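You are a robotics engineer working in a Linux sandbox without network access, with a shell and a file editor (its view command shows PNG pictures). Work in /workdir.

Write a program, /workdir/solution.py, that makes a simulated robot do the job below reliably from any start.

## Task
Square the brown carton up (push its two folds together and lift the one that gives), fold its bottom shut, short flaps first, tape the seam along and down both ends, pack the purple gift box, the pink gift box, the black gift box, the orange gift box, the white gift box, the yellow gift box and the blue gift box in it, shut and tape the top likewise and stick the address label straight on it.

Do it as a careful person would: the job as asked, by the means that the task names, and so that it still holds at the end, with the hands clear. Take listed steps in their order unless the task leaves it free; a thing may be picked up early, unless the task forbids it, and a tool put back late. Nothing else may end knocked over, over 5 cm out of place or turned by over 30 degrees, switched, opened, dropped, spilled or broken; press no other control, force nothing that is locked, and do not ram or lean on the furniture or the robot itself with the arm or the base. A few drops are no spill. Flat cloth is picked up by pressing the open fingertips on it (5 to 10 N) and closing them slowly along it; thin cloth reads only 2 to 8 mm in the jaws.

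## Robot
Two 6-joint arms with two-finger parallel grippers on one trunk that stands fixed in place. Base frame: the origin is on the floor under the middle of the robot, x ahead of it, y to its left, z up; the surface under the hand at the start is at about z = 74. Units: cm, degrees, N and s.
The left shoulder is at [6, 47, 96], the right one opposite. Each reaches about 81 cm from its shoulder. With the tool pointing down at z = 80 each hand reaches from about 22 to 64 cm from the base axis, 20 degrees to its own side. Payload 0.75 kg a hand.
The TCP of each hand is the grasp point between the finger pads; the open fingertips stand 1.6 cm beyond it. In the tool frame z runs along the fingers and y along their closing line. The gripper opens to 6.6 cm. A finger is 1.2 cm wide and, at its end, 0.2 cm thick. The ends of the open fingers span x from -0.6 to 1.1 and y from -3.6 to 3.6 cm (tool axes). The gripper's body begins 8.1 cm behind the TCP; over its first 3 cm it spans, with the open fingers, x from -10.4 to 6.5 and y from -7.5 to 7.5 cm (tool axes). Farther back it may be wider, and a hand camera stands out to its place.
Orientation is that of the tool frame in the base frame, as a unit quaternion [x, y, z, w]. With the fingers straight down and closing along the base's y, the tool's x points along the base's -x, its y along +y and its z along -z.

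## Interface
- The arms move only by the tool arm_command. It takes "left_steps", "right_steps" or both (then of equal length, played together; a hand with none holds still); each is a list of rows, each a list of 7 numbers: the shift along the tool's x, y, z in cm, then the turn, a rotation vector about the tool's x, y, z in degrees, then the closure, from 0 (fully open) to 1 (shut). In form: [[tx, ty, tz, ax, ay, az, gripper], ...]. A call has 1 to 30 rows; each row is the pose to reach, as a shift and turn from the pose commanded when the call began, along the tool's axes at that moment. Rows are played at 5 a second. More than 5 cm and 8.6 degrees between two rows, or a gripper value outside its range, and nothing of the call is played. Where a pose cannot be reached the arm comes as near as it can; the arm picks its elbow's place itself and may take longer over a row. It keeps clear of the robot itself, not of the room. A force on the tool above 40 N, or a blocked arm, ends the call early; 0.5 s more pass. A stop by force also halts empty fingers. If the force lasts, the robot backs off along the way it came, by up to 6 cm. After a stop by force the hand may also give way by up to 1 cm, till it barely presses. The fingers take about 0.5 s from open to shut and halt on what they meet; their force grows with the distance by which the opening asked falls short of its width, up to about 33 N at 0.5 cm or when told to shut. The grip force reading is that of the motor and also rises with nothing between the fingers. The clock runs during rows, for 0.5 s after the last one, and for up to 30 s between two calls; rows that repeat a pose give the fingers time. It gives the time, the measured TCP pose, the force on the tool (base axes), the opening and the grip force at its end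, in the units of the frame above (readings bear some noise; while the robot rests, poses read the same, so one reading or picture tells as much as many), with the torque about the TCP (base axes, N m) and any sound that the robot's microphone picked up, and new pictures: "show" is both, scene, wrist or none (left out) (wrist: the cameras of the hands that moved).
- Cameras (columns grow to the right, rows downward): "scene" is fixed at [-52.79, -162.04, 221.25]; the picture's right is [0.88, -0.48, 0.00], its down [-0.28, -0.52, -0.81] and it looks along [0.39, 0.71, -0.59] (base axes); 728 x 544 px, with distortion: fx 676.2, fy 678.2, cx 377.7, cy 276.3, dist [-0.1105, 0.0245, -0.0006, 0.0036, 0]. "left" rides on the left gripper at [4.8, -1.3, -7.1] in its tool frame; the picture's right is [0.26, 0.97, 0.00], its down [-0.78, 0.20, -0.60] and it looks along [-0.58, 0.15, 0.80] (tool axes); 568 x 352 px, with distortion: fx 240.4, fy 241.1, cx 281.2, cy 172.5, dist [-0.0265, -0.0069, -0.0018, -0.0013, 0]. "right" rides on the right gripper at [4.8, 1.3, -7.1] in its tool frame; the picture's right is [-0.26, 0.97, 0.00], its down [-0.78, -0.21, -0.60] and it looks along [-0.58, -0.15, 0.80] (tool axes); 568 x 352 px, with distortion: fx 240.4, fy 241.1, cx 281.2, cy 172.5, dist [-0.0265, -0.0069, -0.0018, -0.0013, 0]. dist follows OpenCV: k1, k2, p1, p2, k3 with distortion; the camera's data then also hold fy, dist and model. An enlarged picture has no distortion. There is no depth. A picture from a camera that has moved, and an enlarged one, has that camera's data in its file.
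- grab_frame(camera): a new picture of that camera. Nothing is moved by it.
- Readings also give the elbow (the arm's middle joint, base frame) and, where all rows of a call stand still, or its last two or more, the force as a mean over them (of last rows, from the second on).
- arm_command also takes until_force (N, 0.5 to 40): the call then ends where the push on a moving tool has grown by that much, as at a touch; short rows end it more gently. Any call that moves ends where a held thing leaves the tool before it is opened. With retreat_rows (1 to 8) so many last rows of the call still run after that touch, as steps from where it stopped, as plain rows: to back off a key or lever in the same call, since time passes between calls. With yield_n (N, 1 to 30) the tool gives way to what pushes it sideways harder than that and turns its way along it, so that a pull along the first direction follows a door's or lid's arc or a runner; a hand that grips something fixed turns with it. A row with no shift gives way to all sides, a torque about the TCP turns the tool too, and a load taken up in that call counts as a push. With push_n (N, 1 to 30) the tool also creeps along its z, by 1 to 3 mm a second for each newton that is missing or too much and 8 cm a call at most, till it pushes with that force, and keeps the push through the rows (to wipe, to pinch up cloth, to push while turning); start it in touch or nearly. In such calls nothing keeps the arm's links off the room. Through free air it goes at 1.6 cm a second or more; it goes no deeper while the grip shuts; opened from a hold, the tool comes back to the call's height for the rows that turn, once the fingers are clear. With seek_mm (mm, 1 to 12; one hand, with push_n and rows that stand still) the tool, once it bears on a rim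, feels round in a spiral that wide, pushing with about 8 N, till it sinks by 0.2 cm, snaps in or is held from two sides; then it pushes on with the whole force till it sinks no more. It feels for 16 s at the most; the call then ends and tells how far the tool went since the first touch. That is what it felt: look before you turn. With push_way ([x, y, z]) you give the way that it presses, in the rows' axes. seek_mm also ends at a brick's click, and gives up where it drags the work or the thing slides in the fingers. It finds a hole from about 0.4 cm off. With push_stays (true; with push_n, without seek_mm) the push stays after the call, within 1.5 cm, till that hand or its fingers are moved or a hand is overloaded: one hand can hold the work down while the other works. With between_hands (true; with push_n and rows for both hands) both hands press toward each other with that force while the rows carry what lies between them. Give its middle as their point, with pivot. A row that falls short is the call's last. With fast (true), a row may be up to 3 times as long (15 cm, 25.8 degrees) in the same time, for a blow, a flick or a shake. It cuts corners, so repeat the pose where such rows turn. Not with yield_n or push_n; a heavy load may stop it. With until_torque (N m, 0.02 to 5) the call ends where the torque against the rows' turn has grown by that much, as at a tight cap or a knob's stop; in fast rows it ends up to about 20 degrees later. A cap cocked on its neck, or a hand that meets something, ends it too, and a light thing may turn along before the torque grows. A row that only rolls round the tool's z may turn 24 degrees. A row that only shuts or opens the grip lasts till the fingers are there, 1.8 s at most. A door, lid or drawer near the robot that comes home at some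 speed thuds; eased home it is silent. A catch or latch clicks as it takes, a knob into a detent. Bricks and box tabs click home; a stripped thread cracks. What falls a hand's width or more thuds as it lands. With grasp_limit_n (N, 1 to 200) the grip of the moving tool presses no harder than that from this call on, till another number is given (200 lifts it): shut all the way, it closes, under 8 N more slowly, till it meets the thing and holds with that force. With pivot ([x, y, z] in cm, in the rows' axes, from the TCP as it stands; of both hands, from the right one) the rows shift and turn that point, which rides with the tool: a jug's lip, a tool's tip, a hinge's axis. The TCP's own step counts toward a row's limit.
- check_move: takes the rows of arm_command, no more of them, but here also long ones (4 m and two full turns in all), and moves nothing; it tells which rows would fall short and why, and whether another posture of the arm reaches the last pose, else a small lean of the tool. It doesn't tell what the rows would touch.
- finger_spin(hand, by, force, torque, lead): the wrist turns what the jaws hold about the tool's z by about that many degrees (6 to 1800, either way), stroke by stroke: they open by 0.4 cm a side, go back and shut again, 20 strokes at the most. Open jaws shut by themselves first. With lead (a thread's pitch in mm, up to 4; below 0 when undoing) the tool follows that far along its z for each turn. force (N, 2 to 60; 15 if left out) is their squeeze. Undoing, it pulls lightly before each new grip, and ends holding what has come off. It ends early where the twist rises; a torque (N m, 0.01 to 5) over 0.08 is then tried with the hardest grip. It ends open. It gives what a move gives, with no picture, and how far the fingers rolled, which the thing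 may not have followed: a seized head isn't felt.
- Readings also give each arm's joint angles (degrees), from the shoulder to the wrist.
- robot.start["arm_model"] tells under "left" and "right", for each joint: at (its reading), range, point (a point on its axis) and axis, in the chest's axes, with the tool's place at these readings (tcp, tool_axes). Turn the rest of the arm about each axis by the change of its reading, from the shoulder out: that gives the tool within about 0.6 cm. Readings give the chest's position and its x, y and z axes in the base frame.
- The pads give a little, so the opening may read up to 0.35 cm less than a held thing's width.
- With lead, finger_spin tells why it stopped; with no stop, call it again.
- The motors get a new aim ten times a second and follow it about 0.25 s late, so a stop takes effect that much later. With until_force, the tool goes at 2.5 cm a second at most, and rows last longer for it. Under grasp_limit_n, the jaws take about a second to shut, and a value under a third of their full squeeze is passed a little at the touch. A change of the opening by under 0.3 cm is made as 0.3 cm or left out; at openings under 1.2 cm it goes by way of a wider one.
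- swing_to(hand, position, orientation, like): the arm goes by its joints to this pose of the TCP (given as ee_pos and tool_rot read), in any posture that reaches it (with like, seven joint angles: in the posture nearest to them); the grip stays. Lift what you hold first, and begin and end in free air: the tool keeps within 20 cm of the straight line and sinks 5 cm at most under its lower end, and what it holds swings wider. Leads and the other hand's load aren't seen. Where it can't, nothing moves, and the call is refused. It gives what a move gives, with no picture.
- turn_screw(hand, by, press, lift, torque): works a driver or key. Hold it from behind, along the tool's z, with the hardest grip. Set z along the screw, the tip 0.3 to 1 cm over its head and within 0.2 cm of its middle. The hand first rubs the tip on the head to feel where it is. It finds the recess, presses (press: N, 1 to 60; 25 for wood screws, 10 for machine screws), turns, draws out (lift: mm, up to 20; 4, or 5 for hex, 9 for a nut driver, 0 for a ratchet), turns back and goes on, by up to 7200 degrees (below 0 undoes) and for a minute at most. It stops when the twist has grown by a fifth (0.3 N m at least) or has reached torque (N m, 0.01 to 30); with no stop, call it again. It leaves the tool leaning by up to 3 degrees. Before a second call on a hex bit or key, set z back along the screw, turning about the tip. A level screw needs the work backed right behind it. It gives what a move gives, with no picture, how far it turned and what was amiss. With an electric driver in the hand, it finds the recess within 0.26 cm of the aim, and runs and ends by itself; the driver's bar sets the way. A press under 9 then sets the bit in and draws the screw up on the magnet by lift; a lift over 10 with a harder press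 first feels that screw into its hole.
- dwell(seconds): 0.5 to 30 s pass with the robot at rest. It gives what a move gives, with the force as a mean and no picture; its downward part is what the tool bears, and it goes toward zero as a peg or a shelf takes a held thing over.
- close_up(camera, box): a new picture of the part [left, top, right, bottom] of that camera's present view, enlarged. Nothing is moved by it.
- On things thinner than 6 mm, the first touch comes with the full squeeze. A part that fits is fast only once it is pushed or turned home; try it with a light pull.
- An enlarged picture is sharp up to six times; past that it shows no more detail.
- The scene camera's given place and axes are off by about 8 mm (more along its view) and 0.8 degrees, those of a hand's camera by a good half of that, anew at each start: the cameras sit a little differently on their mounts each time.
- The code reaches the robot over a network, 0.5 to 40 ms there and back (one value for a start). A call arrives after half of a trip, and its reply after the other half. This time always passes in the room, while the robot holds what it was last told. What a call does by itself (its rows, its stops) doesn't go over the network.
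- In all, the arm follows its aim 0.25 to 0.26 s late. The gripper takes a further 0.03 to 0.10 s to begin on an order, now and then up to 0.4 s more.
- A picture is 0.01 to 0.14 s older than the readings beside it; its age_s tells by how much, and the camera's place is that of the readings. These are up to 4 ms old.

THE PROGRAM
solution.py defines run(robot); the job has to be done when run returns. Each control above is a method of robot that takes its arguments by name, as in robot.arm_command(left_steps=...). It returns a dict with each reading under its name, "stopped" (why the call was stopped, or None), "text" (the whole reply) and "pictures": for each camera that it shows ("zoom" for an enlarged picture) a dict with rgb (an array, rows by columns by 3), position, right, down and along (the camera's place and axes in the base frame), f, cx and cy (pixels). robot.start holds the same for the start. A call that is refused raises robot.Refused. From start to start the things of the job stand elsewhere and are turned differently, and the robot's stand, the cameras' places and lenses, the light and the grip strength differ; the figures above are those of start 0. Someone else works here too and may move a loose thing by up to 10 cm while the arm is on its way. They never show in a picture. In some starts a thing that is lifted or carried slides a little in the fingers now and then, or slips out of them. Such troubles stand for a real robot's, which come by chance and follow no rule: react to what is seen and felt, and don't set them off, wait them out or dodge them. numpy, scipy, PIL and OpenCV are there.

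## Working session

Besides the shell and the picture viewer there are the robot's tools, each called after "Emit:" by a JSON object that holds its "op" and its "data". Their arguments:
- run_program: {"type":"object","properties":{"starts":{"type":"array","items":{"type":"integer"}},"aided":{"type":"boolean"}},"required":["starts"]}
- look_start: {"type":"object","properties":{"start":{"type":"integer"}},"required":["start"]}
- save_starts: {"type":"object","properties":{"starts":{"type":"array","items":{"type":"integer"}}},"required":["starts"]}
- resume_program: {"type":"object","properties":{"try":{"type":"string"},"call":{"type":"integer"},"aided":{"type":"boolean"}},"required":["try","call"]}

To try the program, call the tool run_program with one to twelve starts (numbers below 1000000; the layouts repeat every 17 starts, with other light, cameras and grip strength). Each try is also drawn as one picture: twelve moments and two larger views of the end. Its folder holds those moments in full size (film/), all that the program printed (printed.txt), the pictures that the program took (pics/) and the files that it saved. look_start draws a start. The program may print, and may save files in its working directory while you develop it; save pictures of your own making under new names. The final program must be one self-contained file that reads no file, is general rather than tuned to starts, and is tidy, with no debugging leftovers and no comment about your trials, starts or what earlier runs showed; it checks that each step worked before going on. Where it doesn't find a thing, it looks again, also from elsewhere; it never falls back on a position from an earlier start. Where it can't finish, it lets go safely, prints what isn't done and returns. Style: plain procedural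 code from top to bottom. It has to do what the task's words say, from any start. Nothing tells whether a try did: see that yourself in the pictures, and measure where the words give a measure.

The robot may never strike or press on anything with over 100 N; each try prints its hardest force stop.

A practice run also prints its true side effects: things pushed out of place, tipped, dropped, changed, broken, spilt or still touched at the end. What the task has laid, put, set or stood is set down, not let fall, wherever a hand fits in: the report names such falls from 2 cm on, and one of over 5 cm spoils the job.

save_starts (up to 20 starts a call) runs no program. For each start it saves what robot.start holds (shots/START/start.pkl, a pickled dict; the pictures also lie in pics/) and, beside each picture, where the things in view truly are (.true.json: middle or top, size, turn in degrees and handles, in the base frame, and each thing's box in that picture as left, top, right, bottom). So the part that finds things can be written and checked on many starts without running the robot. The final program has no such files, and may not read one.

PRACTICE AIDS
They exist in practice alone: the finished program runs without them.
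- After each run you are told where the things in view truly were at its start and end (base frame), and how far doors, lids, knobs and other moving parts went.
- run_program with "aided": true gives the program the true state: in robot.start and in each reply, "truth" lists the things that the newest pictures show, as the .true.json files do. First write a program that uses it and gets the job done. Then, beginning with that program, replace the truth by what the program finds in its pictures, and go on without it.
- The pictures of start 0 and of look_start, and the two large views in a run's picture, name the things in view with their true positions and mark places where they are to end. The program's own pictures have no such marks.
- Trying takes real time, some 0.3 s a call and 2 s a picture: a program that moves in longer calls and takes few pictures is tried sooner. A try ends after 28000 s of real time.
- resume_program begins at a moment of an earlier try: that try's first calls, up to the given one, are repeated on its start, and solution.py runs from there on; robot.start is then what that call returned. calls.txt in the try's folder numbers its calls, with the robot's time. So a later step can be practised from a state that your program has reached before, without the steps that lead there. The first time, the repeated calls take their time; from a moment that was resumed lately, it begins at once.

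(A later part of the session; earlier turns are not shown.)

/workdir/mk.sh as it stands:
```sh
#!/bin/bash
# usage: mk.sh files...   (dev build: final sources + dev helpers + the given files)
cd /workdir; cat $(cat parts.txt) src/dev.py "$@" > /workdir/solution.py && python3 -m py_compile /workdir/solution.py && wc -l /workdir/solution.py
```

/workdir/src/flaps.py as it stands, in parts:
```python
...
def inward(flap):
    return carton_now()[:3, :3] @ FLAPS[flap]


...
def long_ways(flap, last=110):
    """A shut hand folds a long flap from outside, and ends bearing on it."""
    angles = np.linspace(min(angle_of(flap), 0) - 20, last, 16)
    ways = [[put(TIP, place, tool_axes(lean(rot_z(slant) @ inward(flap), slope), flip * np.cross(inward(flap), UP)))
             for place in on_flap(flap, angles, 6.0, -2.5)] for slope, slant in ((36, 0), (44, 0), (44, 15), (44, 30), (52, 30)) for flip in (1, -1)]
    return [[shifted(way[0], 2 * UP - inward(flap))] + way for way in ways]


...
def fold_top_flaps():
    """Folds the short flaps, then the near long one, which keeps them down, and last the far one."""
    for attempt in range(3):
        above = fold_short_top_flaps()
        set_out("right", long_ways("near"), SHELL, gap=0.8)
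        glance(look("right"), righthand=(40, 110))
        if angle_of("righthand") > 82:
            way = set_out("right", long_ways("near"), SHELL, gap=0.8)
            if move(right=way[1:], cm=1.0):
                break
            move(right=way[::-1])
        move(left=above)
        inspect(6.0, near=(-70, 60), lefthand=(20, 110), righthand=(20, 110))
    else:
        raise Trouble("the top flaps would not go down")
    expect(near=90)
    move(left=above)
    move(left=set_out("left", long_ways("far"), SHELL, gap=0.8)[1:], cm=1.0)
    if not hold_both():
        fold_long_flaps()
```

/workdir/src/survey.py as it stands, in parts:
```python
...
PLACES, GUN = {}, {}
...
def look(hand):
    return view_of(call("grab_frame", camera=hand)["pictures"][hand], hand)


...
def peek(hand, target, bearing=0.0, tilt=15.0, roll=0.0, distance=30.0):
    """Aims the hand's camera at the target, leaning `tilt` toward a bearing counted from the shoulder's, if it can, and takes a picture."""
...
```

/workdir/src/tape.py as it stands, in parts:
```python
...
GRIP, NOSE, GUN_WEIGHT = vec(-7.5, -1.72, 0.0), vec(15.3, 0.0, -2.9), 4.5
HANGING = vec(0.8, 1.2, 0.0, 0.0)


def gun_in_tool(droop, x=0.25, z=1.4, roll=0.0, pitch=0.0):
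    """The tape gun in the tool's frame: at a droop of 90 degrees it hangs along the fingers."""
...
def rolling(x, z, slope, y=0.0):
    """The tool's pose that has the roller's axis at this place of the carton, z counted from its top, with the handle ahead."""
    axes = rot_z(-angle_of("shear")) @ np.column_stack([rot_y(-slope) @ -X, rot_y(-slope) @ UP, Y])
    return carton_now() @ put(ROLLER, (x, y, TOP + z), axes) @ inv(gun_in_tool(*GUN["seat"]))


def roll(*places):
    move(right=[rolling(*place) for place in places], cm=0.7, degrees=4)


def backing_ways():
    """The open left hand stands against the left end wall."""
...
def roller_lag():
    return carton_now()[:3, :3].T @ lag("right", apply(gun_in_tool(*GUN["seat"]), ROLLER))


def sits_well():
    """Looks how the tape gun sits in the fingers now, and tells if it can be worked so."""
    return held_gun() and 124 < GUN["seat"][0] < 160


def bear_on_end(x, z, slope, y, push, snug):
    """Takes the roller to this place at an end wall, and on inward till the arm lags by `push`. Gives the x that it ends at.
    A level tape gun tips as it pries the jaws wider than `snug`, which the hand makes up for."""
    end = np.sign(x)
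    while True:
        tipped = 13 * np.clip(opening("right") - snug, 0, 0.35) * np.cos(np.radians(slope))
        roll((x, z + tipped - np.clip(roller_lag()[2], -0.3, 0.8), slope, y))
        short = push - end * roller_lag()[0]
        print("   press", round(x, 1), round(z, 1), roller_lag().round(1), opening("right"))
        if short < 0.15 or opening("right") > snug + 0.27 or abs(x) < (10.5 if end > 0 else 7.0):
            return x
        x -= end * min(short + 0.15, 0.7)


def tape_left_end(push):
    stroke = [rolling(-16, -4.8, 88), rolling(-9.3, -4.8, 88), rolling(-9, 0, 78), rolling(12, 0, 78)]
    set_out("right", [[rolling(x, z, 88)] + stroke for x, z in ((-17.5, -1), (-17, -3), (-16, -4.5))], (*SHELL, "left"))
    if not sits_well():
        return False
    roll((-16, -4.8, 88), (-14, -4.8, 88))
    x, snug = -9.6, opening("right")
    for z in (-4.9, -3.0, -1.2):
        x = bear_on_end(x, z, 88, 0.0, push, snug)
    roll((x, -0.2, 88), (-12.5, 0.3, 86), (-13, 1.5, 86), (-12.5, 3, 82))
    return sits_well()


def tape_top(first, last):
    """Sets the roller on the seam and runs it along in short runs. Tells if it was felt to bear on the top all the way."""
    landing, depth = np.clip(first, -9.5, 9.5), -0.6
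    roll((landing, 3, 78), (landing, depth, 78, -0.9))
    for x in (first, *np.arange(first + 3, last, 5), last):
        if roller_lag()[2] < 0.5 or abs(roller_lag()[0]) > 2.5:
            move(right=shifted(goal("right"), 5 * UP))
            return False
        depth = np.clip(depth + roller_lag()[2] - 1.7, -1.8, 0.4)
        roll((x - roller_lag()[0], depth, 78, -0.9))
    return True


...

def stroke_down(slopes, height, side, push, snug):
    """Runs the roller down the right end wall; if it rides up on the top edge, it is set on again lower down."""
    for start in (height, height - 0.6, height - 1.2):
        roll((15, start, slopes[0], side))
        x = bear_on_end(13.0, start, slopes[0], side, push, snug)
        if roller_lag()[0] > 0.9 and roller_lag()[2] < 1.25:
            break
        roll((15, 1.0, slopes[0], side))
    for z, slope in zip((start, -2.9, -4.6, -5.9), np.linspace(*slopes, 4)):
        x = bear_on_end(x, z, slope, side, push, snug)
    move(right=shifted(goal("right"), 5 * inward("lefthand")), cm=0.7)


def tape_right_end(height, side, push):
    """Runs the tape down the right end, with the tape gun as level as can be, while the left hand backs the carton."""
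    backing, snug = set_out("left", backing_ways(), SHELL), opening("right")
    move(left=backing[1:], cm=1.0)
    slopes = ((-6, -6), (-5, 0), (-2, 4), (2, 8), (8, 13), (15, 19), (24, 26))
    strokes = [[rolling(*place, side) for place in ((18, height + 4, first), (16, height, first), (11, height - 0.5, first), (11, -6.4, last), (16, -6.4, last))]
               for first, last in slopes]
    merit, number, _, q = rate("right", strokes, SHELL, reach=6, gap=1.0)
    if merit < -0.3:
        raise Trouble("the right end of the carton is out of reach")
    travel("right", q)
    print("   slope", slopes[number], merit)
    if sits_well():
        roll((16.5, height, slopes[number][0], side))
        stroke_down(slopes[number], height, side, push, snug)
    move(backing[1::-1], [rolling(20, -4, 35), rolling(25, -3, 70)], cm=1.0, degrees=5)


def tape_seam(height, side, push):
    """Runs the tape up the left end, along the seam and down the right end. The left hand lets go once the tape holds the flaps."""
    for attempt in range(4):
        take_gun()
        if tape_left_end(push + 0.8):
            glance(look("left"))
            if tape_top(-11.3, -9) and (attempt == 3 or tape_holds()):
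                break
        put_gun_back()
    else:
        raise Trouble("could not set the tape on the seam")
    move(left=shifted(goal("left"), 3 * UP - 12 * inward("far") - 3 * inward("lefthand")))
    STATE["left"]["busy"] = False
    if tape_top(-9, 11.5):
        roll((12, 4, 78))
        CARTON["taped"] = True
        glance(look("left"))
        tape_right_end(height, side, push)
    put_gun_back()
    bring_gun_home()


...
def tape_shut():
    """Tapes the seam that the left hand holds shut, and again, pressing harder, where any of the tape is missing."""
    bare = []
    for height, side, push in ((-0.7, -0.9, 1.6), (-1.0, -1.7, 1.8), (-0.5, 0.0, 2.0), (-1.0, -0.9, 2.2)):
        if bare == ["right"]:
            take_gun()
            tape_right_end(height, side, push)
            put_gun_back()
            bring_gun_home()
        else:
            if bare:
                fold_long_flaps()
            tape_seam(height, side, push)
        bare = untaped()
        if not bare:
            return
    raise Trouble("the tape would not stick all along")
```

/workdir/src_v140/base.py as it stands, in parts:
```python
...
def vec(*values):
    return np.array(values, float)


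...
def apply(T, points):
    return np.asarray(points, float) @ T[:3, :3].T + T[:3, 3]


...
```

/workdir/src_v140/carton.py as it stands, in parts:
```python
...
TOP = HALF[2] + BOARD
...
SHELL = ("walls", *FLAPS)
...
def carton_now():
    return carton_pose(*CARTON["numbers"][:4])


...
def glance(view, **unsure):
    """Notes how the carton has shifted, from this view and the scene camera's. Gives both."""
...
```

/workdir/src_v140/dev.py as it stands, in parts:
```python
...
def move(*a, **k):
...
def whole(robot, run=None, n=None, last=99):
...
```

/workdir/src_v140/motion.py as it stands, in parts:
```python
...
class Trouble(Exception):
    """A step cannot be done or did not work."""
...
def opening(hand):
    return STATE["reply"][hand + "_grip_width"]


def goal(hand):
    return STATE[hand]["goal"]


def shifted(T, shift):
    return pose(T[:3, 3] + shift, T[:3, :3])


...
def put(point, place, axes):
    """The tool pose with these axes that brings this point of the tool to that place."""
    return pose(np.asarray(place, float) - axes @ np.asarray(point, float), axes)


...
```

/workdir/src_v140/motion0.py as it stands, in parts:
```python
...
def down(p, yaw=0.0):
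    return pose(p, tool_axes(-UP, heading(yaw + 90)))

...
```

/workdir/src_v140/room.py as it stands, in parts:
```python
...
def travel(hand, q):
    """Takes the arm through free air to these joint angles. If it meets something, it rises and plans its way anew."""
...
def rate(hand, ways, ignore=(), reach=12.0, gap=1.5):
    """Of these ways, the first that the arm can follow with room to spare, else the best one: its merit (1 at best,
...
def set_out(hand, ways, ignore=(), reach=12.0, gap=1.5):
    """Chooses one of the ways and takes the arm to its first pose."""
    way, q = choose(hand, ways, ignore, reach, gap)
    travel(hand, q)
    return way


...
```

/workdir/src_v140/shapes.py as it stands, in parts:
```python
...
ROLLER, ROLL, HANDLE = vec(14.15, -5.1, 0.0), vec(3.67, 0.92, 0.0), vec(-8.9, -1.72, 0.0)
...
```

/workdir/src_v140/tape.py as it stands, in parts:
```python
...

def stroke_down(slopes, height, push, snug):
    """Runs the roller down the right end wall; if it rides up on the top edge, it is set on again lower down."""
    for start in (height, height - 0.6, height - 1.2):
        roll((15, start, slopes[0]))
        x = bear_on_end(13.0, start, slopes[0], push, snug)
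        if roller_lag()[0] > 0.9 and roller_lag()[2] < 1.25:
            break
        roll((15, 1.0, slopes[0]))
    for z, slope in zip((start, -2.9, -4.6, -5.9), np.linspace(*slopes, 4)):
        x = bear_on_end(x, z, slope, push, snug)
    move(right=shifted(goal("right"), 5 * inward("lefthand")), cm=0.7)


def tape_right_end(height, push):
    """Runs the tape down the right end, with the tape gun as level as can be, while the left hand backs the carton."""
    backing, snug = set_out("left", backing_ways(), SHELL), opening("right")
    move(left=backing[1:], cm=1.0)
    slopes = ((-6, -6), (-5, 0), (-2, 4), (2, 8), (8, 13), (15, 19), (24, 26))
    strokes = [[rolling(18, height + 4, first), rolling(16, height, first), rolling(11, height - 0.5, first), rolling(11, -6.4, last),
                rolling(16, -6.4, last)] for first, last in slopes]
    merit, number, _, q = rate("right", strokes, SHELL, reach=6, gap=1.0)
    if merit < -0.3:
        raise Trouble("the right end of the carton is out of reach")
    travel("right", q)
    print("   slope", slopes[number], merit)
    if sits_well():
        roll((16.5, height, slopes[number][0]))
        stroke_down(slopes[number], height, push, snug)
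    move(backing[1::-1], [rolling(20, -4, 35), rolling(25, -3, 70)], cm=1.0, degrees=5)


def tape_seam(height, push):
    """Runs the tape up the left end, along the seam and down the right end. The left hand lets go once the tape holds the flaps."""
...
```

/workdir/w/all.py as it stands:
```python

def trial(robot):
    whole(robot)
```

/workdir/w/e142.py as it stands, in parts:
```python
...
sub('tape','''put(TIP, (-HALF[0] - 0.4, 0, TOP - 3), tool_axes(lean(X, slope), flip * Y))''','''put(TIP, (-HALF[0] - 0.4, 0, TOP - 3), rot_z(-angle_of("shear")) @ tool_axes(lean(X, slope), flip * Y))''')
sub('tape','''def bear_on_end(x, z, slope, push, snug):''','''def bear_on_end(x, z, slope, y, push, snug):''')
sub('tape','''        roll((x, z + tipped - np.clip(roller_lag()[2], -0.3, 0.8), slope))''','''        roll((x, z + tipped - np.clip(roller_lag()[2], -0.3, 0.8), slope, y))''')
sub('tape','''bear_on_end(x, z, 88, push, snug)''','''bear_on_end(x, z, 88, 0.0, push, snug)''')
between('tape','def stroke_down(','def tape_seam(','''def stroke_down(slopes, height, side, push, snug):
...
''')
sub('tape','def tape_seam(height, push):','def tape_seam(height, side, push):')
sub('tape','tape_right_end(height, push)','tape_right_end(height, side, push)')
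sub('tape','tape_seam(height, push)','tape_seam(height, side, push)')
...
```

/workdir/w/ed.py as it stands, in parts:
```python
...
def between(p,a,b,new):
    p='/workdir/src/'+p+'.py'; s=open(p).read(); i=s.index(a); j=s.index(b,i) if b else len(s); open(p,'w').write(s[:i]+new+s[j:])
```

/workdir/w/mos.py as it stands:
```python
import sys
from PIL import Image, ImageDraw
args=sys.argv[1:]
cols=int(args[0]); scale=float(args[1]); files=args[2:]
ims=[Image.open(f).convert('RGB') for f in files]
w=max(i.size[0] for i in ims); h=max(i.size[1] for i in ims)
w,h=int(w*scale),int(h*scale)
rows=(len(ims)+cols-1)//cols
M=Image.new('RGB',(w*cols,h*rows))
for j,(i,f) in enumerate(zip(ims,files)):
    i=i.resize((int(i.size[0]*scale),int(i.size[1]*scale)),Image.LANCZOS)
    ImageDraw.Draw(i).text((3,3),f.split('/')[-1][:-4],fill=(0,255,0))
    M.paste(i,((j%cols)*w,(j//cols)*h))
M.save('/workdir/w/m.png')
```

View /workdir/w/m.png

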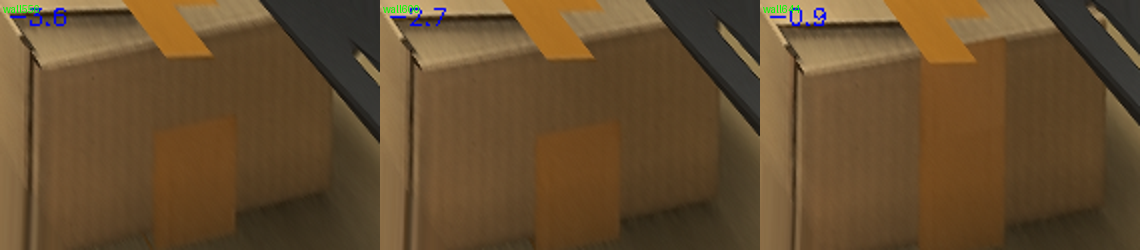

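```bash
cd /workdir; cat > w/e143.py <<'EOF'
import sys; sys.path.insert(0,'/workdir/w'); from ed import *
sub('tape','''HANGING = vec(0.8, 1.2, 0.0, 0.0)
''','''HANGING = vec(0.8, 1.2, 0.0, 0.0)
# Pressing on the top or on the right end, the arm gives way toward the far side, so it aims beside the seam.
BESIDE = -0.9
''')
sub('tape','put(ROLLER, (x, y, TOP + z), axes)','put(ROLLER, (x, y + GUN["aside"], TOP + z), axes)')
sub('tape','''def bear_on_end(x, z, slope, y, push, snug):''','''def bear_on_end(x, z, slope, push, snug):''')
sub('tape','''-0.3, 0.8), slope, y))''','''-0.3, 0.8), slope, BESIDE * (end > 0)))''')
sub('tape','''bear_on_end(x, z, 88, 0.0, push, snug)''','''bear_on_end(x, z, 88, push, snug)''')
sub('tape','''depth, 78, -0.9))''','''depth, 78, BESIDE))''')
between('tape','def stroke_down(','def tape_seam(','''def stroke_down(slopes, height, push, snug):
    """Runs the roller down the right end wall; if it rides up on the top edge, it is set on again lower down."""
    for start in (height, height - 0.6, height - 1.2):
        roll((15, start, slopes[0], BESIDE))
        x = bear_on_end(13.0, start, slopes[0], push, snug)
        if roller_lag()[0] > 0.9 and roller_lag()[2] < 1.25:
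            break
        roll((15, 1.0, slopes[0], BESIDE))
    for z, slope in zip((start, -2.9, -4.6, -5.9), np.linspace(*slopes, 4)):
        x = bear_on_end(x, z, slope, push, snug)
    move(right=shifted(goal("right"), 5 * inward("lefthand")), cm=0.7)


def tape_right_end(height, push):
    """Runs the tape down the right end, with the tape gun as level as can be, while the left hand backs the carton."""
    backing, snug = set_out("left", backing_ways(), SHELL), opening("right")
    move(left=backing[1:], cm=1.0)
    slopes = ((-6, -6), (-5, 0), (-2, 4), (2, 8), (8, 13), (15, 19), (24, 26))
    strokes = [[(18, height + 4, first), (16, height, first), (11, height - 0.5, first), (11, -6.4, last), (16, -6.4, last)]
               for first, last in slopes]
    merit, number, _, q = rate("right", [[rolling(*place, BESIDE) for place in stroke] for stroke in strokes], SHELL, reach=6, gap=1.0)
    if merit < -0.3:
        raise Trouble("the right end of the carton is out of reach")
    travel("right", q)
    print("   slope", slopes[number], merit)
    if sits_well():
        roll((16.5, height, slopes[number][0], BESIDE))
        stroke_down(slopes[number], height, push, snug)
    move(backing[1::-1], [rolling(20, -4, 35), rolling(25, -3, 70)], cm=1.0, degrees=5)


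''')
sub('tape','def tape_seam(height, side, push):','def tape_seam(height, push):')
sub('tape','tape_right_end(height, side, push)','tape_right_end(height, push)')
sub('tape','tape_seam(height, side, push)','tape_seam(height, push)')
sub('tape','''    """Tapes the seam that the left hand holds shut, and again, pressing harder, where any of the tape is missing."""''',
'''    """Tapes the seam that the left hand holds shut; and again, a little aside and harder, where any of the tape is missing."""''')
sub('tape','''    for height, side, push in ((-0.7, -0.9, 1.6), (-1.0, -1.7, 1.8), (-0.5, 0.0, 2.0), (-1.0, -0.9, 2.2)):
''','''    for height, aside, push in ((-0.7, 0.0, 1.6), (-0.9, -0.8, 1.8), (-0.9, 0.8, 1.8), (-0.5, 0.0, 2.1), (-1.1, -1.5, 2.1), (-1.1, 1.5, 2.1)):
        GUN["aside"] = aside
''')
sub('flaps','''        set_out("right", long_ways("near"), SHELL, gap=0.8)
        glance(look("right"), righthand=(40, 110))
''','''        glance(peek("right", apply(carton_now(), (5, 0, TOP)), -65, 35), righthand=(40, 110))
''')
EOF
python3 w/e143.py; cat > w/x3.py <<'EOF'

def trial(robot):
    whole(robot, 141, {"334": 445, "337": 440}[os.getcwd()[-3:]])
EOF
./mk.sh w/all.py w/x3.py
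```

```text
2769 /workdir/solution.py
```

Emit:
{"op": "resume_program", "data": {"try": "141_start334", "call": 445}}

```text
start 334: the program ran to its end; ended at 1006 s after 217 calls; force stops 0; side effects: none; picture: runs/145_start334/film.png
truly, at the start (base frame, cm): purple gift box middle [38.9, 48.1, 75.9], turned -180.0 degrees; brown carton inside top [30.8, 10.0, 82.8], turned -68.0 degrees; pink gift box middle [26.5, 36.0, 75.9], turned -167.0 degrees; black gift box middle [54.3, 16.5, 75.9], turned 94.0 degrees; orange gift box middle [37.5, 36.9, 75.9], turned -27.0 degrees; white gift box middle [36.2, -45.2, 75.9], turned -84.0 degrees; yellow gift box middle [72.6, -36.1, 75.9], turned 73.0 degrees; blue gift box middle [65.0, -26.1, 75.9], turned -179.0 degrees; address label middle [50.6, 34.7, 81.5], turned -83.0 degrees; brown carton back bottom flap middle [32.5, -7.6, 75.2], turned to 0.0 degrees (shut 90.0, open 0.0); brown carton back wall middle [41.2, -4.2, 75.2], turned to 178.0 degrees (shut 90.0, open 0.0); brown carton back top flap middle [50.0, -0.8, 75.2], turned to 0.0 degrees (shut 90.0, open 0.0); brown carton left wall middle [33.7, 14.9, 74.9], turned to 2.0 degrees (shut 90.0, open 0.0); brown carton left top flap middle [42.1, 18.2, 74.9], turned to 0.0 degrees (shut 90.0, open 0.0); brown carton front bottom flap middle [26.3, 8.2, 74.2], turned to 0.0 degrees (shut 90.0, open 0.0); red tape gun middle [39.1, -31.7, 76.9], turned 8.0 degrees
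truly, at the end (base frame, cm): brown carton middle [45.4, 3.8, 79.2], turned -44.0 degrees; address label middle [42.5, 0.3, 84.5], turned -134.0 degrees; brown carton left top flap middle [34.0, 3.0, 83.9], turned to 89.8 degrees (shut 90.0, open 0.0); red tape gun middle [41.1, -31.4, 76.9], turned 9.0 degrees; brown carton left wall middle [30.8, 5.9, 79.2], turned to 87.7 degrees (shut 90.0, open 0.0); label feeder middle [53.2, 35.0, 77.7], turned -83.0 degrees; brown carton front top flap middle [42.4, 0.7, 84.3], turned to 89.9 degrees (shut 90.0, open 0.0); brown carton back wall middle [33.7, -9.1, 79.2], turned to 92.3 degrees (shut 90.0, open 0.0); brown carton back top flap middle [36.7, -6.0, 84.3], turned to 90.0 degrees (shut 90.0, open 0.0); red spring middle [31.7, -57.0, 75.0], turned -90.0 degrees; brown carton right top flap middle [45.1, -8.3, 83.0], turned to 101.7 degrees (shut 90.0, open 0.0); brown carton right wall middle [48.3, -11.1, 79.2], turned to 87.7 degrees (shut 90.0, open 0.0); tall bronze bearing middle [41.2, -57.0, 75.3], turned -90.0 degrees; red spring middle [31.7, -62.2, 75.0], turned -20.0 degrees; low brass bearing middle [41.2, -63.0, 74.8], turned -87.0 degrees; dark bearing cap middle [52.7, -57.5, 74.9], turned -87.0 degrees
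truly, parts that move: brown carton back bottom flap turns from 90 (shut) to 0 (open) degrees: 0 at the start, -6 to 90.6 on the way, 90 at the end; brown carton back wall turns from 90 (shut) to 0 (open) degrees: 178 at the start, 45 to 178 on the way, 92.3 at the end; brown carton back top flap turns from 90 (shut) to 0 (open) degrees: 0 at the start, -80 to 90.6 on the way, 90 at the end; brown carton left wall turns from 90 (shut) to 0 (open) degrees: 2 at the start, 2 to 135 on the way, 87.7 at the end; brown carton left top flap turns from 90 (shut) to 0 (open) degrees: 0 at the start, 0 to 100.1 on the way, 89.8 at the end; brown carton front bottom flap turns from 90 (shut) to 0 (open) degrees: 0 at the start, -0.1 to 90.6 on the way, 90 at the end; brown carton left bottom flap turns from 90 (shut) to 0 (open) degrees: 0 at the start, 0 to 162.2 on the way, 89.7 at the end; brown carton front top flap turns from 90 (shut) to 0 (open) degrees: 0 at the start, -77.7 to 90.3 on the way, 89.9 at the end
```

```bash
cd /workdir; grep -v '^ *$' runs/145_start334/printed.txt | sed 's/  */ /g' | cut -c1-200; ls runs/145_start334/r4[56]*.png
```

```text
glance [ 35.9 -2.1 -47.7 -2.5 -44.9 -43.7 98.4 102. ] 0.69
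glance [ 35.9 -2.1 -47.7 -2.9 57.7 90.2 97.8 101. ] 0.81
inspect [ 36.1 -2. -47.6 -2.8 53.3 50.2 91. 102.6] [np.float64(0.75)]
glance [ 36.1 -1.9 -47.9 -2.6 88.9 89.6 90.5 102.1] 0.71
== 9 fold_top_flaps t=794 CHECKPOINT 495
gun [147. 0.9 1.1 -0. 0.3] 0.7 0.86
gun [143.8 1.1 0.7 0. 0.1] 0.3 0.57
 press -9.6 -4.9 [-2.3 -0.2 -0.1] 2.22
 press -9.6 -3.0 [-2.1 -0.3 -0.3] 2.24
 press -9.1 -3.0 [-2.4 -0.2 -0.1] 2.25
 press -9.1 -1.2 [-2.2 -0.1 -0.3] 2.27
 press -8.7 -1.2 [-2.4 -0.2 -0.2] 2.28
gun [144.2 0.8 1.2 0.1 1. ] 0.9 0.44
gun [142.2 0.8 1.2 0. 0.2] 0.9 0.53
gun [146.8 0.8 1.2 -0. -0.4] 0.4 0.56
glance [ 36.1 -1.8 -47.8 -3.4 90.7 90.4 90.2 102.8] 0.75
glance [ 38.5 -4. -48. -2.1 90.2 90.7 91. 102.4] 0.65
glance [ 38.5 -4. -48. -2.1 84.3 88.3 91.7 102.4] 0.56
 slope (8, 13) 0.9707774210104338
gun [144.3 1.5 1.8 0.3 -0.1] 0.2 0.67
 press 13.0 -0.7 [0.9 0.5 0.2] 2.18
 press 12.3 -0.7 [1.3 0.6 0.2] 2.23
 press 11.8 -0.7 [ 1.5 0.6 -0. ] 2.25
 press 11.8 -0.7 [ 1.3 0.7 -0.1] 2.29
 press 11.4 -0.7 [ 1.4 0.7 -0. ] 2.34
 press 11.0 -0.7 [ 1.6 0.7 -0.2] 2.39
 press 11.0 -2.9 [1.4 0.7 0.3] 2.39
 press 10.7 -2.9 [1.7 0.8 0.1] 2.39
 press 10.7 -4.6 [1.7 0.9 0.2] 2.39
 press 10.7 -5.9 [1.5 0.7 0.2] 2.4
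gun [146.7 1.3 1.1 -1.5 -4.7] 0.3 0.53
inspect [ 38.6 -4.3 -47.7 -1.9 90.7 90.4 90.7 102.9] [np.float64(0.7)]
tape {'left': True, 'right': True, 'top': True}
== 10 tape_shut t=905 CHECKPOINT 580
style (22, 0, 1) 0.98
label [ 0.2 -0.5 -0.8 1.6 11.3 0.2 0. ] 0.5
inspect [ 39.8 -3.1 -44.5 -1.8 92.6 88.8 90.8 102.4] [np.float64(0.67)]
lies [ 0.4 -0.4 0.5 3.1] 0.46
== 11 stick_label t=997 CHECKPOINT 653
ALL DONE
runs/145_start334/r457.png
```

```bash
cd /workdir; d=runs/145_start334; ls $d/*.png | xargs -n1 basename | grep -E '^[lrz][0-9]' | awk '{n=substr($0,2,3)+0; print n, $0}' | sort -n | awk '{printf "%s ", $2}'; echo; grep -n "" $d/calls.txt | sed -n '445,480p' | cut -c1-60 | tr '\n' ';'
```

```text
r457.png z458.png r476.png z477.png l480.png r482.png z483.png r494.png z495.png r498.png z499.png l505.png z506.png l510.png z511.png l519.png z520.png l521.png z522.png l527.png z528.png l538.png z539.png l545.png z546.png l561.png z562.png r570.png z571.png l573.png r575.png z576.png l578.png r580.png l584.png z585.png r594.png z595.png r597.png z598.png l648.png r650.png z651.png l653.png 
445:445 684.8 s close_up;446:446 687.9 s arm_command;447:447 691.2 s arm_command;448:448 692.5 s swing_to;449:449 693.8 s swing_to;450:450 695.6 s swing_to;451:451 702.1 s arm_command;452:452 704.4 s arm_command;453:453 714.9 s dwell;454:454 718.0 s arm_command;455:455 719.9 s arm_command;456:456 720.9 s swing_to;457:457 720.9 s grab_frame;458:458 721.1 s close_up;459:459 728.0 s swing_to;460:460 729.2 s swing_to;461:461 730.2 s swing_to;462:462 731.1 s swing_to;463:463 732.0 s swing_to;464:464 738.6 s arm_command;465:465 739.7 s arm_command;466:466 741.2 s arm_command;467:467 743.4 s swing_to;468:468 744.8 s swing_to;469:469 751.3 s arm_command;470:470 752.4 s arm_command;471:471 753.9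 s arm_command;472:472 755.4 s arm_command;473:473 756.8 s swing_to;474:474 761.3 s arm_command;475:475 762.8 s arm_command;476:476 762.8 s grab_frame;477:477 763.0 s close_up;478:478 765.1 s arm_command;479:479 767.1 s swing_to;480:480 767.1 s grab_frame;
```

```bash
cd /workdir; d=runs/145_start334; python3 w/mos.py 3 0.8 $d/r457.png $d/z477.png $d/r476.png $d/z495.png $d/z520.png $d/z522.png
```

```text
(no output)
```

View /workdir/w/m.png

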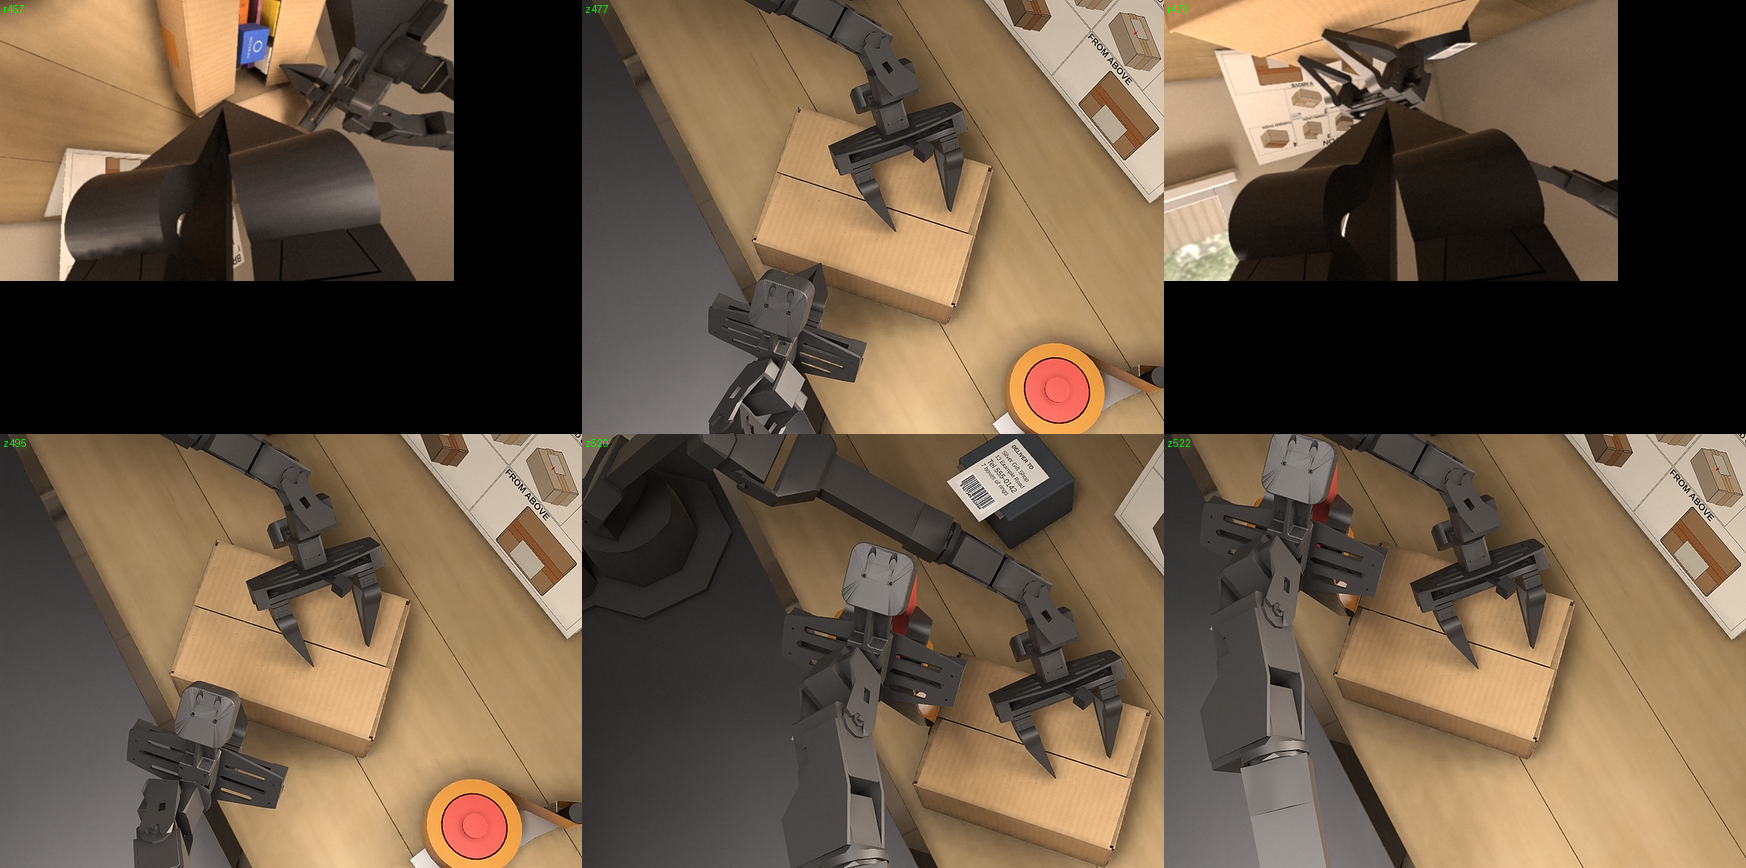

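```bash
cd /workdir && cat mk.sh && cat parts.txt && wc -l src/*.py && cat src/flaps.py
```

```text
#!/bin/bash
# usage: mk.sh files...   (dev build: final sources + dev helpers + the given files)
cd /workdir; cat $(cat parts.txt) src/dev.py "$@" > /workdir/solution.py && python3 -m py_compile /workdir/solution.py && wc -l /workdir/solution.py
src/base.py src/motion.py src/room.py src/vision.py src/shapes.py src/survey.py src/gifts.py src/carton.py src/setup.py src/flaps.py src/tape.py src/pack.py src/label.py src/main.py
   124 src/base.py
   114 src/carton.py
   146 src/dev.py
   136 src/flaps.py
   234 src/gifts.py
   169 src/label.py
    44 src/main.py
   208 src/motion.py
   126 src/motion0.py
   216 src/motion1.py
    91 src/pack.py
   216 src/room.py
   257 src/setup.py
    54 src/shapes.py
   369 src/survey.py
   353 src/tape.py
   248 src/vision.py
  3105 total


# ---------------------------------------------------------------- flaps

def on_flap(flap, angles, radii, along=0.0, side=1):
    """Places for a fingertip beside a flap at these angles: outside it (side 1) or inside (-1), `along` the carton's x or y."""
    H = carton_now() @ hinge_of(flap, angle_of("shear"))[0]
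    along *= np.cross(FLAPS[flap], UP).sum()
    return [apply(H, rot_x(-angle) @ (along, -0.5 * side, radius)) for angle, radius in np.broadcast(angles, radii)]


def inward(flap):
    return carton_now()[:3, :3] @ FLAPS[flap]


def short_way(flap, rolls, last, along=0.0):
    """A shut hand folds a short flap, and on into the carton; on the way it turns from the first roll to the second."""
    angles, way = np.linspace(min(angle_of(flap), 0) - 20, last, 20), []
    for angle, place in zip(angles, on_flap(flap, angles, np.interp(angles, (20, 80), (7.0, 6.0)), along)):
        axes = tool_axes(-UP, rot_z(np.interp(angle, (35, 100), rolls)) @ inward(flap))
        way.append(put(TIP, place, turn(np.cross(inward(flap), UP), np.interp(angle, (0, 90, 165), (30, 20, -12))) @ axes))
    return [shifted(way[0], 2 * UP - 2 * inward(flap))] + way


def back_out(way, flap):
    """The way back from a folded short flap."""
    return way[11:][::-1] + [shifted(way[11], 7 * UP - 2 * inward(flap))]


def crease_short_flaps():
    """Folds both short flaps so far in that they stay shut."""
    for attempt in range(3):
        for hand in HANDS:
            fingers(hand, 1.0)
        ways = lambda hand, along: [short_way(hand + "hand", rolls, 170, along) for rolls in ((0, -58), (-180, -122))]
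        along = max((0, -1, -2, -4), key=lambda along: min(rate("right", ways("right", along), (*SHELL, "left"))[0], 0.5))
        left, right = set_out_both({hand: ways(hand, along) for hand in HANDS}, SHELL)
        move(left[1:], right[1:], cm=1.0)
        call("dwell", seconds=6)
        move(back_out(left, "lefthand"), back_out(right, "righthand"))
        expect(lefthand=92, righthand=92, shear=0)
        inspect(lefthand=(0, 110), righthand=(0, 110))
        if min(angle_of("lefthand"), angle_of("righthand")) > 84:
            return
    raise Trouble("the short flaps would not stay down")


def long_ways(flap, last=110):
    """A shut hand folds a long flap from outside, and ends bearing on it."""
    angles = np.linspace(min(angle_of(flap), 0) - 20, last, 16)
    ways = [[put(TIP, place, tool_axes(lean(rot_z(slant) @ inward(flap), slope), flip * np.cross(inward(flap), UP)))
             for place in on_flap(flap, angles, 6.0, -2.5)] for slope, slant in ((36, 0), (44, 0), (44, 15), (44, 30), (52, 30)) for flip in (1, -1)]
    return [[shifted(way[0], 2 * UP - inward(flap))] + way for way in ways]


def holding_ways(first, along):
    """The open left hand brings the far flap down with one finger; the other one lands on the near flap."""
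    ways = []
    for slope, slant, flip in [(slope, slant, flip) for slope in (48, 56) for slant in (38, 50) for flip in (1, -1)]:
        way_in = rot_z(slant) @ inward("far")
        across = np.cross(way_in, UP)
        way = [put(TIP, place + 3.45 * across, tool_axes(lean(way_in, slope), flip * across))
               for place in on_flap("far", np.linspace(first, 95, 8), 6.6, along)]
        ways.append([shifted(way[0], 3 * UP - 2 * way_in)] + way + [shifted(way[-1], -1.6 * UP)])
    return ways


def hold_both():
    """While the right hand keeps the near flap down, the left one takes over both long flaps. Tells if they stay down."""
    tip, outward = apply(goal("right"), TIP), -inward("near")
    flatter = put(TIP, (*tip[:2], carton_now()[2, 3] + HALF[2] - 0.7), turn(np.cross(UP, outward), 18) @ goal("right")[:3, :3])
    move(shifted(goal("left"), 10 * UP - 5 * inward("far")), flatter)
    expect(near=90, far=45)
    fingers("left", 0.0)
    move(left=set_out("left", holding_ways(25, 8.5) + holding_ways(25, 7.0), SHELL, gap=0.5)[1:], cm=1.0)
    expect(far=90)
    move(right=shifted(goal("right"), 10 * UP + 8 * outward))
    glance(look("right"), near=(34, 94))
    STATE["left"]["busy"] = angle_of("near") > 70
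    if STATE["left"]["busy"]:
        expect(near=90)
    else:
        move(left=shifted(goal("left"), 10 * UP - 5 * inward("far")))
        inspect(6.0, near=(0, 90), far=(0, 90))
    return STATE["left"]["busy"]


def fold_long_flaps():
    """Folds both long flaps at once, so that the light carton stays where it is."""
    for attempt in range(3):
        for hand in HANDS:
            fingers(hand, 1.0)
        left, right = set_out_both(dict(left=long_ways("far"), right=long_ways("near")), SHELL, gap=0.8)
        move(left[1:], right[1:], cm=1.0)
        if hold_both():
            return
    raise Trouble("the long flaps would not stay down")


def fold_short_top_flaps():
    """Creases the right short flap; the left one lies on the gift boxes and has to be held. Gives the left hand's pose over it."""
    for hand in HANDS:
        fingers(hand, 1.0)
    ignore = ("walls", "lefthand", "righthand")
    lefts = [short_way("lefthand", (roll, roll), 96, 4.0) for roll in (45, 65, -160, 20, -135)]
    rights = [short_way("righthand", (roll, roll), 170, along) for along in (3.0, 0.0, -3.0) for roll in (58, -58, 122, 40)]
    in_line = rate("right", rights[:8], (*ignore, "left"), gap=0.8)[0] > 0.4
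    left, right = set_out_both(dict(left=lefts, right=rights[:8] if in_line else rights), ignore, gap=0.8)
    move(left[1:], right[1:], cm=1.0)
    call("dwell", seconds=10)
    move(right=back_out(right, "righthand"))
    clamp = put(TIP, apply(left[-1], TIP), turn(inward("lefthand") + 0.5 * inward("near"), -16) @ left[-1][:3, :3])
    move(left=[clamp, shifted(clamp, -2.2 * UP)], cm=0.7)
    expect(lefthand=98, righthand=96)
    return shifted(clamp, 12 * UP - 4 * inward("lefthand"))


def fold_top_flaps():
    """Folds the short flaps, then the near long one, which keeps them down, and last the far one."""
    for attempt in range(3):
        above = fold_short_top_flaps()
        glance(peek("right", apply(carton_now(), (5, 0, TOP)), -65, 35), righthand=(40, 110))
        if angle_of("righthand") > 82:
            way = set_out("right", long_ways("near"), SHELL, gap=0.8)
            if move(right=way[1:], cm=1.0):
                break
            move(right=way[::-1])
        move(left=above)
        inspect(6.0, near=(-70, 60), lefthand=(20, 110), righthand=(20, 110))
    else:
        raise Trouble("the top flaps would not go down")
    expect(near=90)
    move(left=above)
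    move(left=set_out("left", long_ways("far"), SHELL, gap=0.8)[1:], cm=1.0)
    if not hold_both():
        fold_long_flaps()
```

```bash
cd /workdir && cat src/carton.py && cat src/main.py
```

```text
# ---------------------------------------------------------------- the opened carton

# Its frame: x along the seam, toward the right arm; z toward the flaps that are being worked on.
HALF, SHORT_HINGE, FLAP, BOARD = vec(12.15, 8.7, 5.05), 4.7, 8.6, 0.175
TOP = HALF[2] + BOARD
FLAPS = dict(near=Y, far=-Y, lefthand=X, righthand=-X)
SHELL = ("walls", *FLAPS)
CARTON = dict(lying=True, bottom=False, taped=False, numbers=np.zeros(8))


def upright_pose(x, y, yaw):
    return flat_pose(x, y, yaw, TABLE + HALF[2] + (BOARD if CARTON["bottom"] else FLAP))


def carton_pose(x, y, yaw, shear=0.0):
    """The middle of the carton. Lying, it is placed by the wall that it lies on."""
    if CARTON["lying"]:
        return flat_pose(x, y, yaw) @ pose(rot_y(shear) @ UP * HALF[1] + BOARD * UP, rot_x(90))
    return upright_pose(x, y, yaw)


def carton_now():
    return carton_pose(*CARTON["numbers"][:4])


def in_carton(place, margin=0.0):
    """Tells if the carton stands on its bottom and this place lies within its walls."""
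    inside = np.abs(apply(inv(carton_now()), (*place[:2], TABLE))[:2]) < HALF[:2] + margin
    return CARTON["bottom"] and not CARTON["lying"] and inside.all()


def hinge_of(flap, shear=0.0):
    """The frame of a flap's crease in the carton's frame, with y inward; and half its length."""
    inward, skew = FLAPS[flap], rot_z(-shear)
    if inward[1]:
        return pose(-skew @ inward * HALF[1] + HALF[2] * UP, tool_axes(UP, inward)), HALF[0]
    return pose(-inward * HALF[0] + SHORT_HINGE * UP, tool_axes(UP, skew @ inward)), HALF[1]


def carton_parts(x, y, yaw, shear, *angles):
    C, parts = carton_pose(x, y, yaw, shear), dict(walls=[])
    for flap, angle in zip(FLAPS, angles):
        H, half = hinge_of(flap, shear)
        parts[flap] = [block(C @ H @ pose((0, 0, 0), rot_x(-angle)), (0.25 - half, -BOARD, 0), (half - 0.25, BOARD, FLAP))]
        parts["walls"].append(block(C @ H, (-half, -BOARD, -2 * H[2, 3] - FLAP * (not CARTON["bottom"])), (half, BOARD, 0)))
    if CARTON["bottom"]:
        parts["walls"].append(block(C, -HALF - (0, 0, BOARD), HALF * (1, 1, -1) + (0, 0, 3 * BOARD)))
    return parts


def carton_solids(*numbers):
    return sum(carton_parts(*numbers).values(), [])


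def index_of(name):
    return 3 + ("shear", *FLAPS).index(name)


def expect(**changes):
    """Notes what has been done to the carton: its place (x, y, yaw), its shear or the angles of its flaps."""
    numbers = CARTON["numbers"].copy()
    for name, value in changes.items():
        numbers[slice(3) if name == "place" else index_of(name)] = value
    CARTON["numbers"] = numbers
    ROOM.update(carton_parts(*numbers))


def angle_of(flap):
    return CARTON["numbers"][index_of(flap)]


def fit_carton(views, reach, unsure):
    """The carton's numbers as the views show them, and the share of its edges that are met. `unsure` gives ranges of angles."""
    numbers, others = CARTON["numbers"], lying_about() + [block(carton_now(), (-13, -2.4, TOP), (13, 2.4, TOP + 0.2))] * CARTON["taped"]
    turns = np.linspace(-3, 3, 7) * reach ** 0.8 if reach < 10 else np.linspace(-42, 42, 15)
    numbers = search(views, carton_solids, varied(numbers, 2, turns), reach, max(0.6, reach / 9), others)[0]
    for name, (low, high) in unsure.items():
        index = index_of(name)
        numbers = search(views, carton_solids, varied(numbers, index, np.arange(low, high + 1, 4) - numbers[index]), 1.0 * (index == 3), 0.5, others)[0]
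    return fit_edges(views, lambda x: carton_solids(*x), numbers, (1, 1, 3, 4, 6, 6, 6, 6), (7, 5, 3, 2), others=others)[::2]


def inspect(reach=3.0, instead=(), **unsure):
    """Looks at the carton with all cameras and notes how it stands: about as expected, or else in one of the other states."""
    states, fits = [dict(CARTON), *instead], []
    for bearing, tilt, further in ((0, 35, reach), (50, 30, 12.0), (-50, 30, 20.0)):
        middle = carton_now()[:3, 3] + 3 * UP
        views = [peek(hand, middle, bearing, tilt, distance=36) for hand in HANDS] + [zoom(middle, 22 + further)]
        for state in states:
            CARTON.update(state)
            fits.append((*fit_carton(views, further, unsure), state))
        numbers, share, state = max(fits, key=lambda fit: fit[1])
        print("inspect", numbers.round(1), [round(fit[1], 2) for fit in fits])
        CARTON.update(dict(state, numbers=numbers) if share > 0.38 else states[0])
        expect()
        if share > 0.5:
            break
    if share <= 0.38:
        raise Trouble("the carton is not as it should be")
    return views


def glance(view, **unsure):
    """Notes how the carton has shifted, from this view and the scene camera's. Gives both."""
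    views = [view, zoom(carton_now()[:3, 3], 26)]
    for reach in (3.0, 12.0):
        numbers, share = fit_carton(views, reach, unsure)
        print("glance", numbers.round(1), round(share, 2))
        if share > 0.35:
            expect(place=numbers[:3], **{name: numbers[index_of(name)] for name in unsure})
            return views
    return inspect(**unsure)


# ---------------------------------------------------------------- the job

STEPS = (("find the things", survey), ("make room for the carton", lay_ready), ("square the carton up", square),
         ("stand it up", stand_up), ("fold its short bottom flaps", crease_short_flaps), ("fold its long bottom flaps", fold_long_flaps),
         ("tape its bottom", tape_shut), ("turn it over", tip_over), ("stand it on its bottom", stand_up),
         ("pack the gift boxes", pack_all), ("shut its top", fold_top_flaps), ("tape its top", tape_shut),
         ("stick the label on", stick_label))


def put_down(hand):
    """Sets down what the hand still holds, and opens it."""
    if hand == "right" and "gun" not in PLACES and "home" in GUN:
        return put_gun_back()
    if STATE[hand]["gift"]:
        name, K = STATE[hand]["gift"]
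        PLACES[name] = vec(*at(hand)[:2, 3], 0)
        spot_ = free_spots(hand, name, [])[0]
        set_gift(hand, name, K, flat_pose(*spot_[:2], bearing_of(spot_ - SHOULDER[hand])), ways_down)
    let_go(hand, min(STATE[hand]["grip"], 0.5), 6.0 * (at(hand)[2, 3] < TABLE + 22))


def clear_away():
    """Leaves both hands empty and away from the work."""
    for hand in HANDS:
        for action in (put_down, lambda hand: stand_aside(hand, workplace()[None] * (1, 1, 0) + TABLE * UP)):
            try:
                action(hand)
            except Exception as trouble:
                print("While clearing the %s hand: %s" % (hand, trouble))


def run(robot):
    begin(robot)
    mount_cameras()
    furnish()
    for done, (_, step) in enumerate(STEPS):
        try:
            step()
        except Exception as trouble:
            print("Stopped: %s. Not done: %s." % (trouble, "; ".join(words for words, _ in STEPS[done:])))
            break
    clear_away()
```

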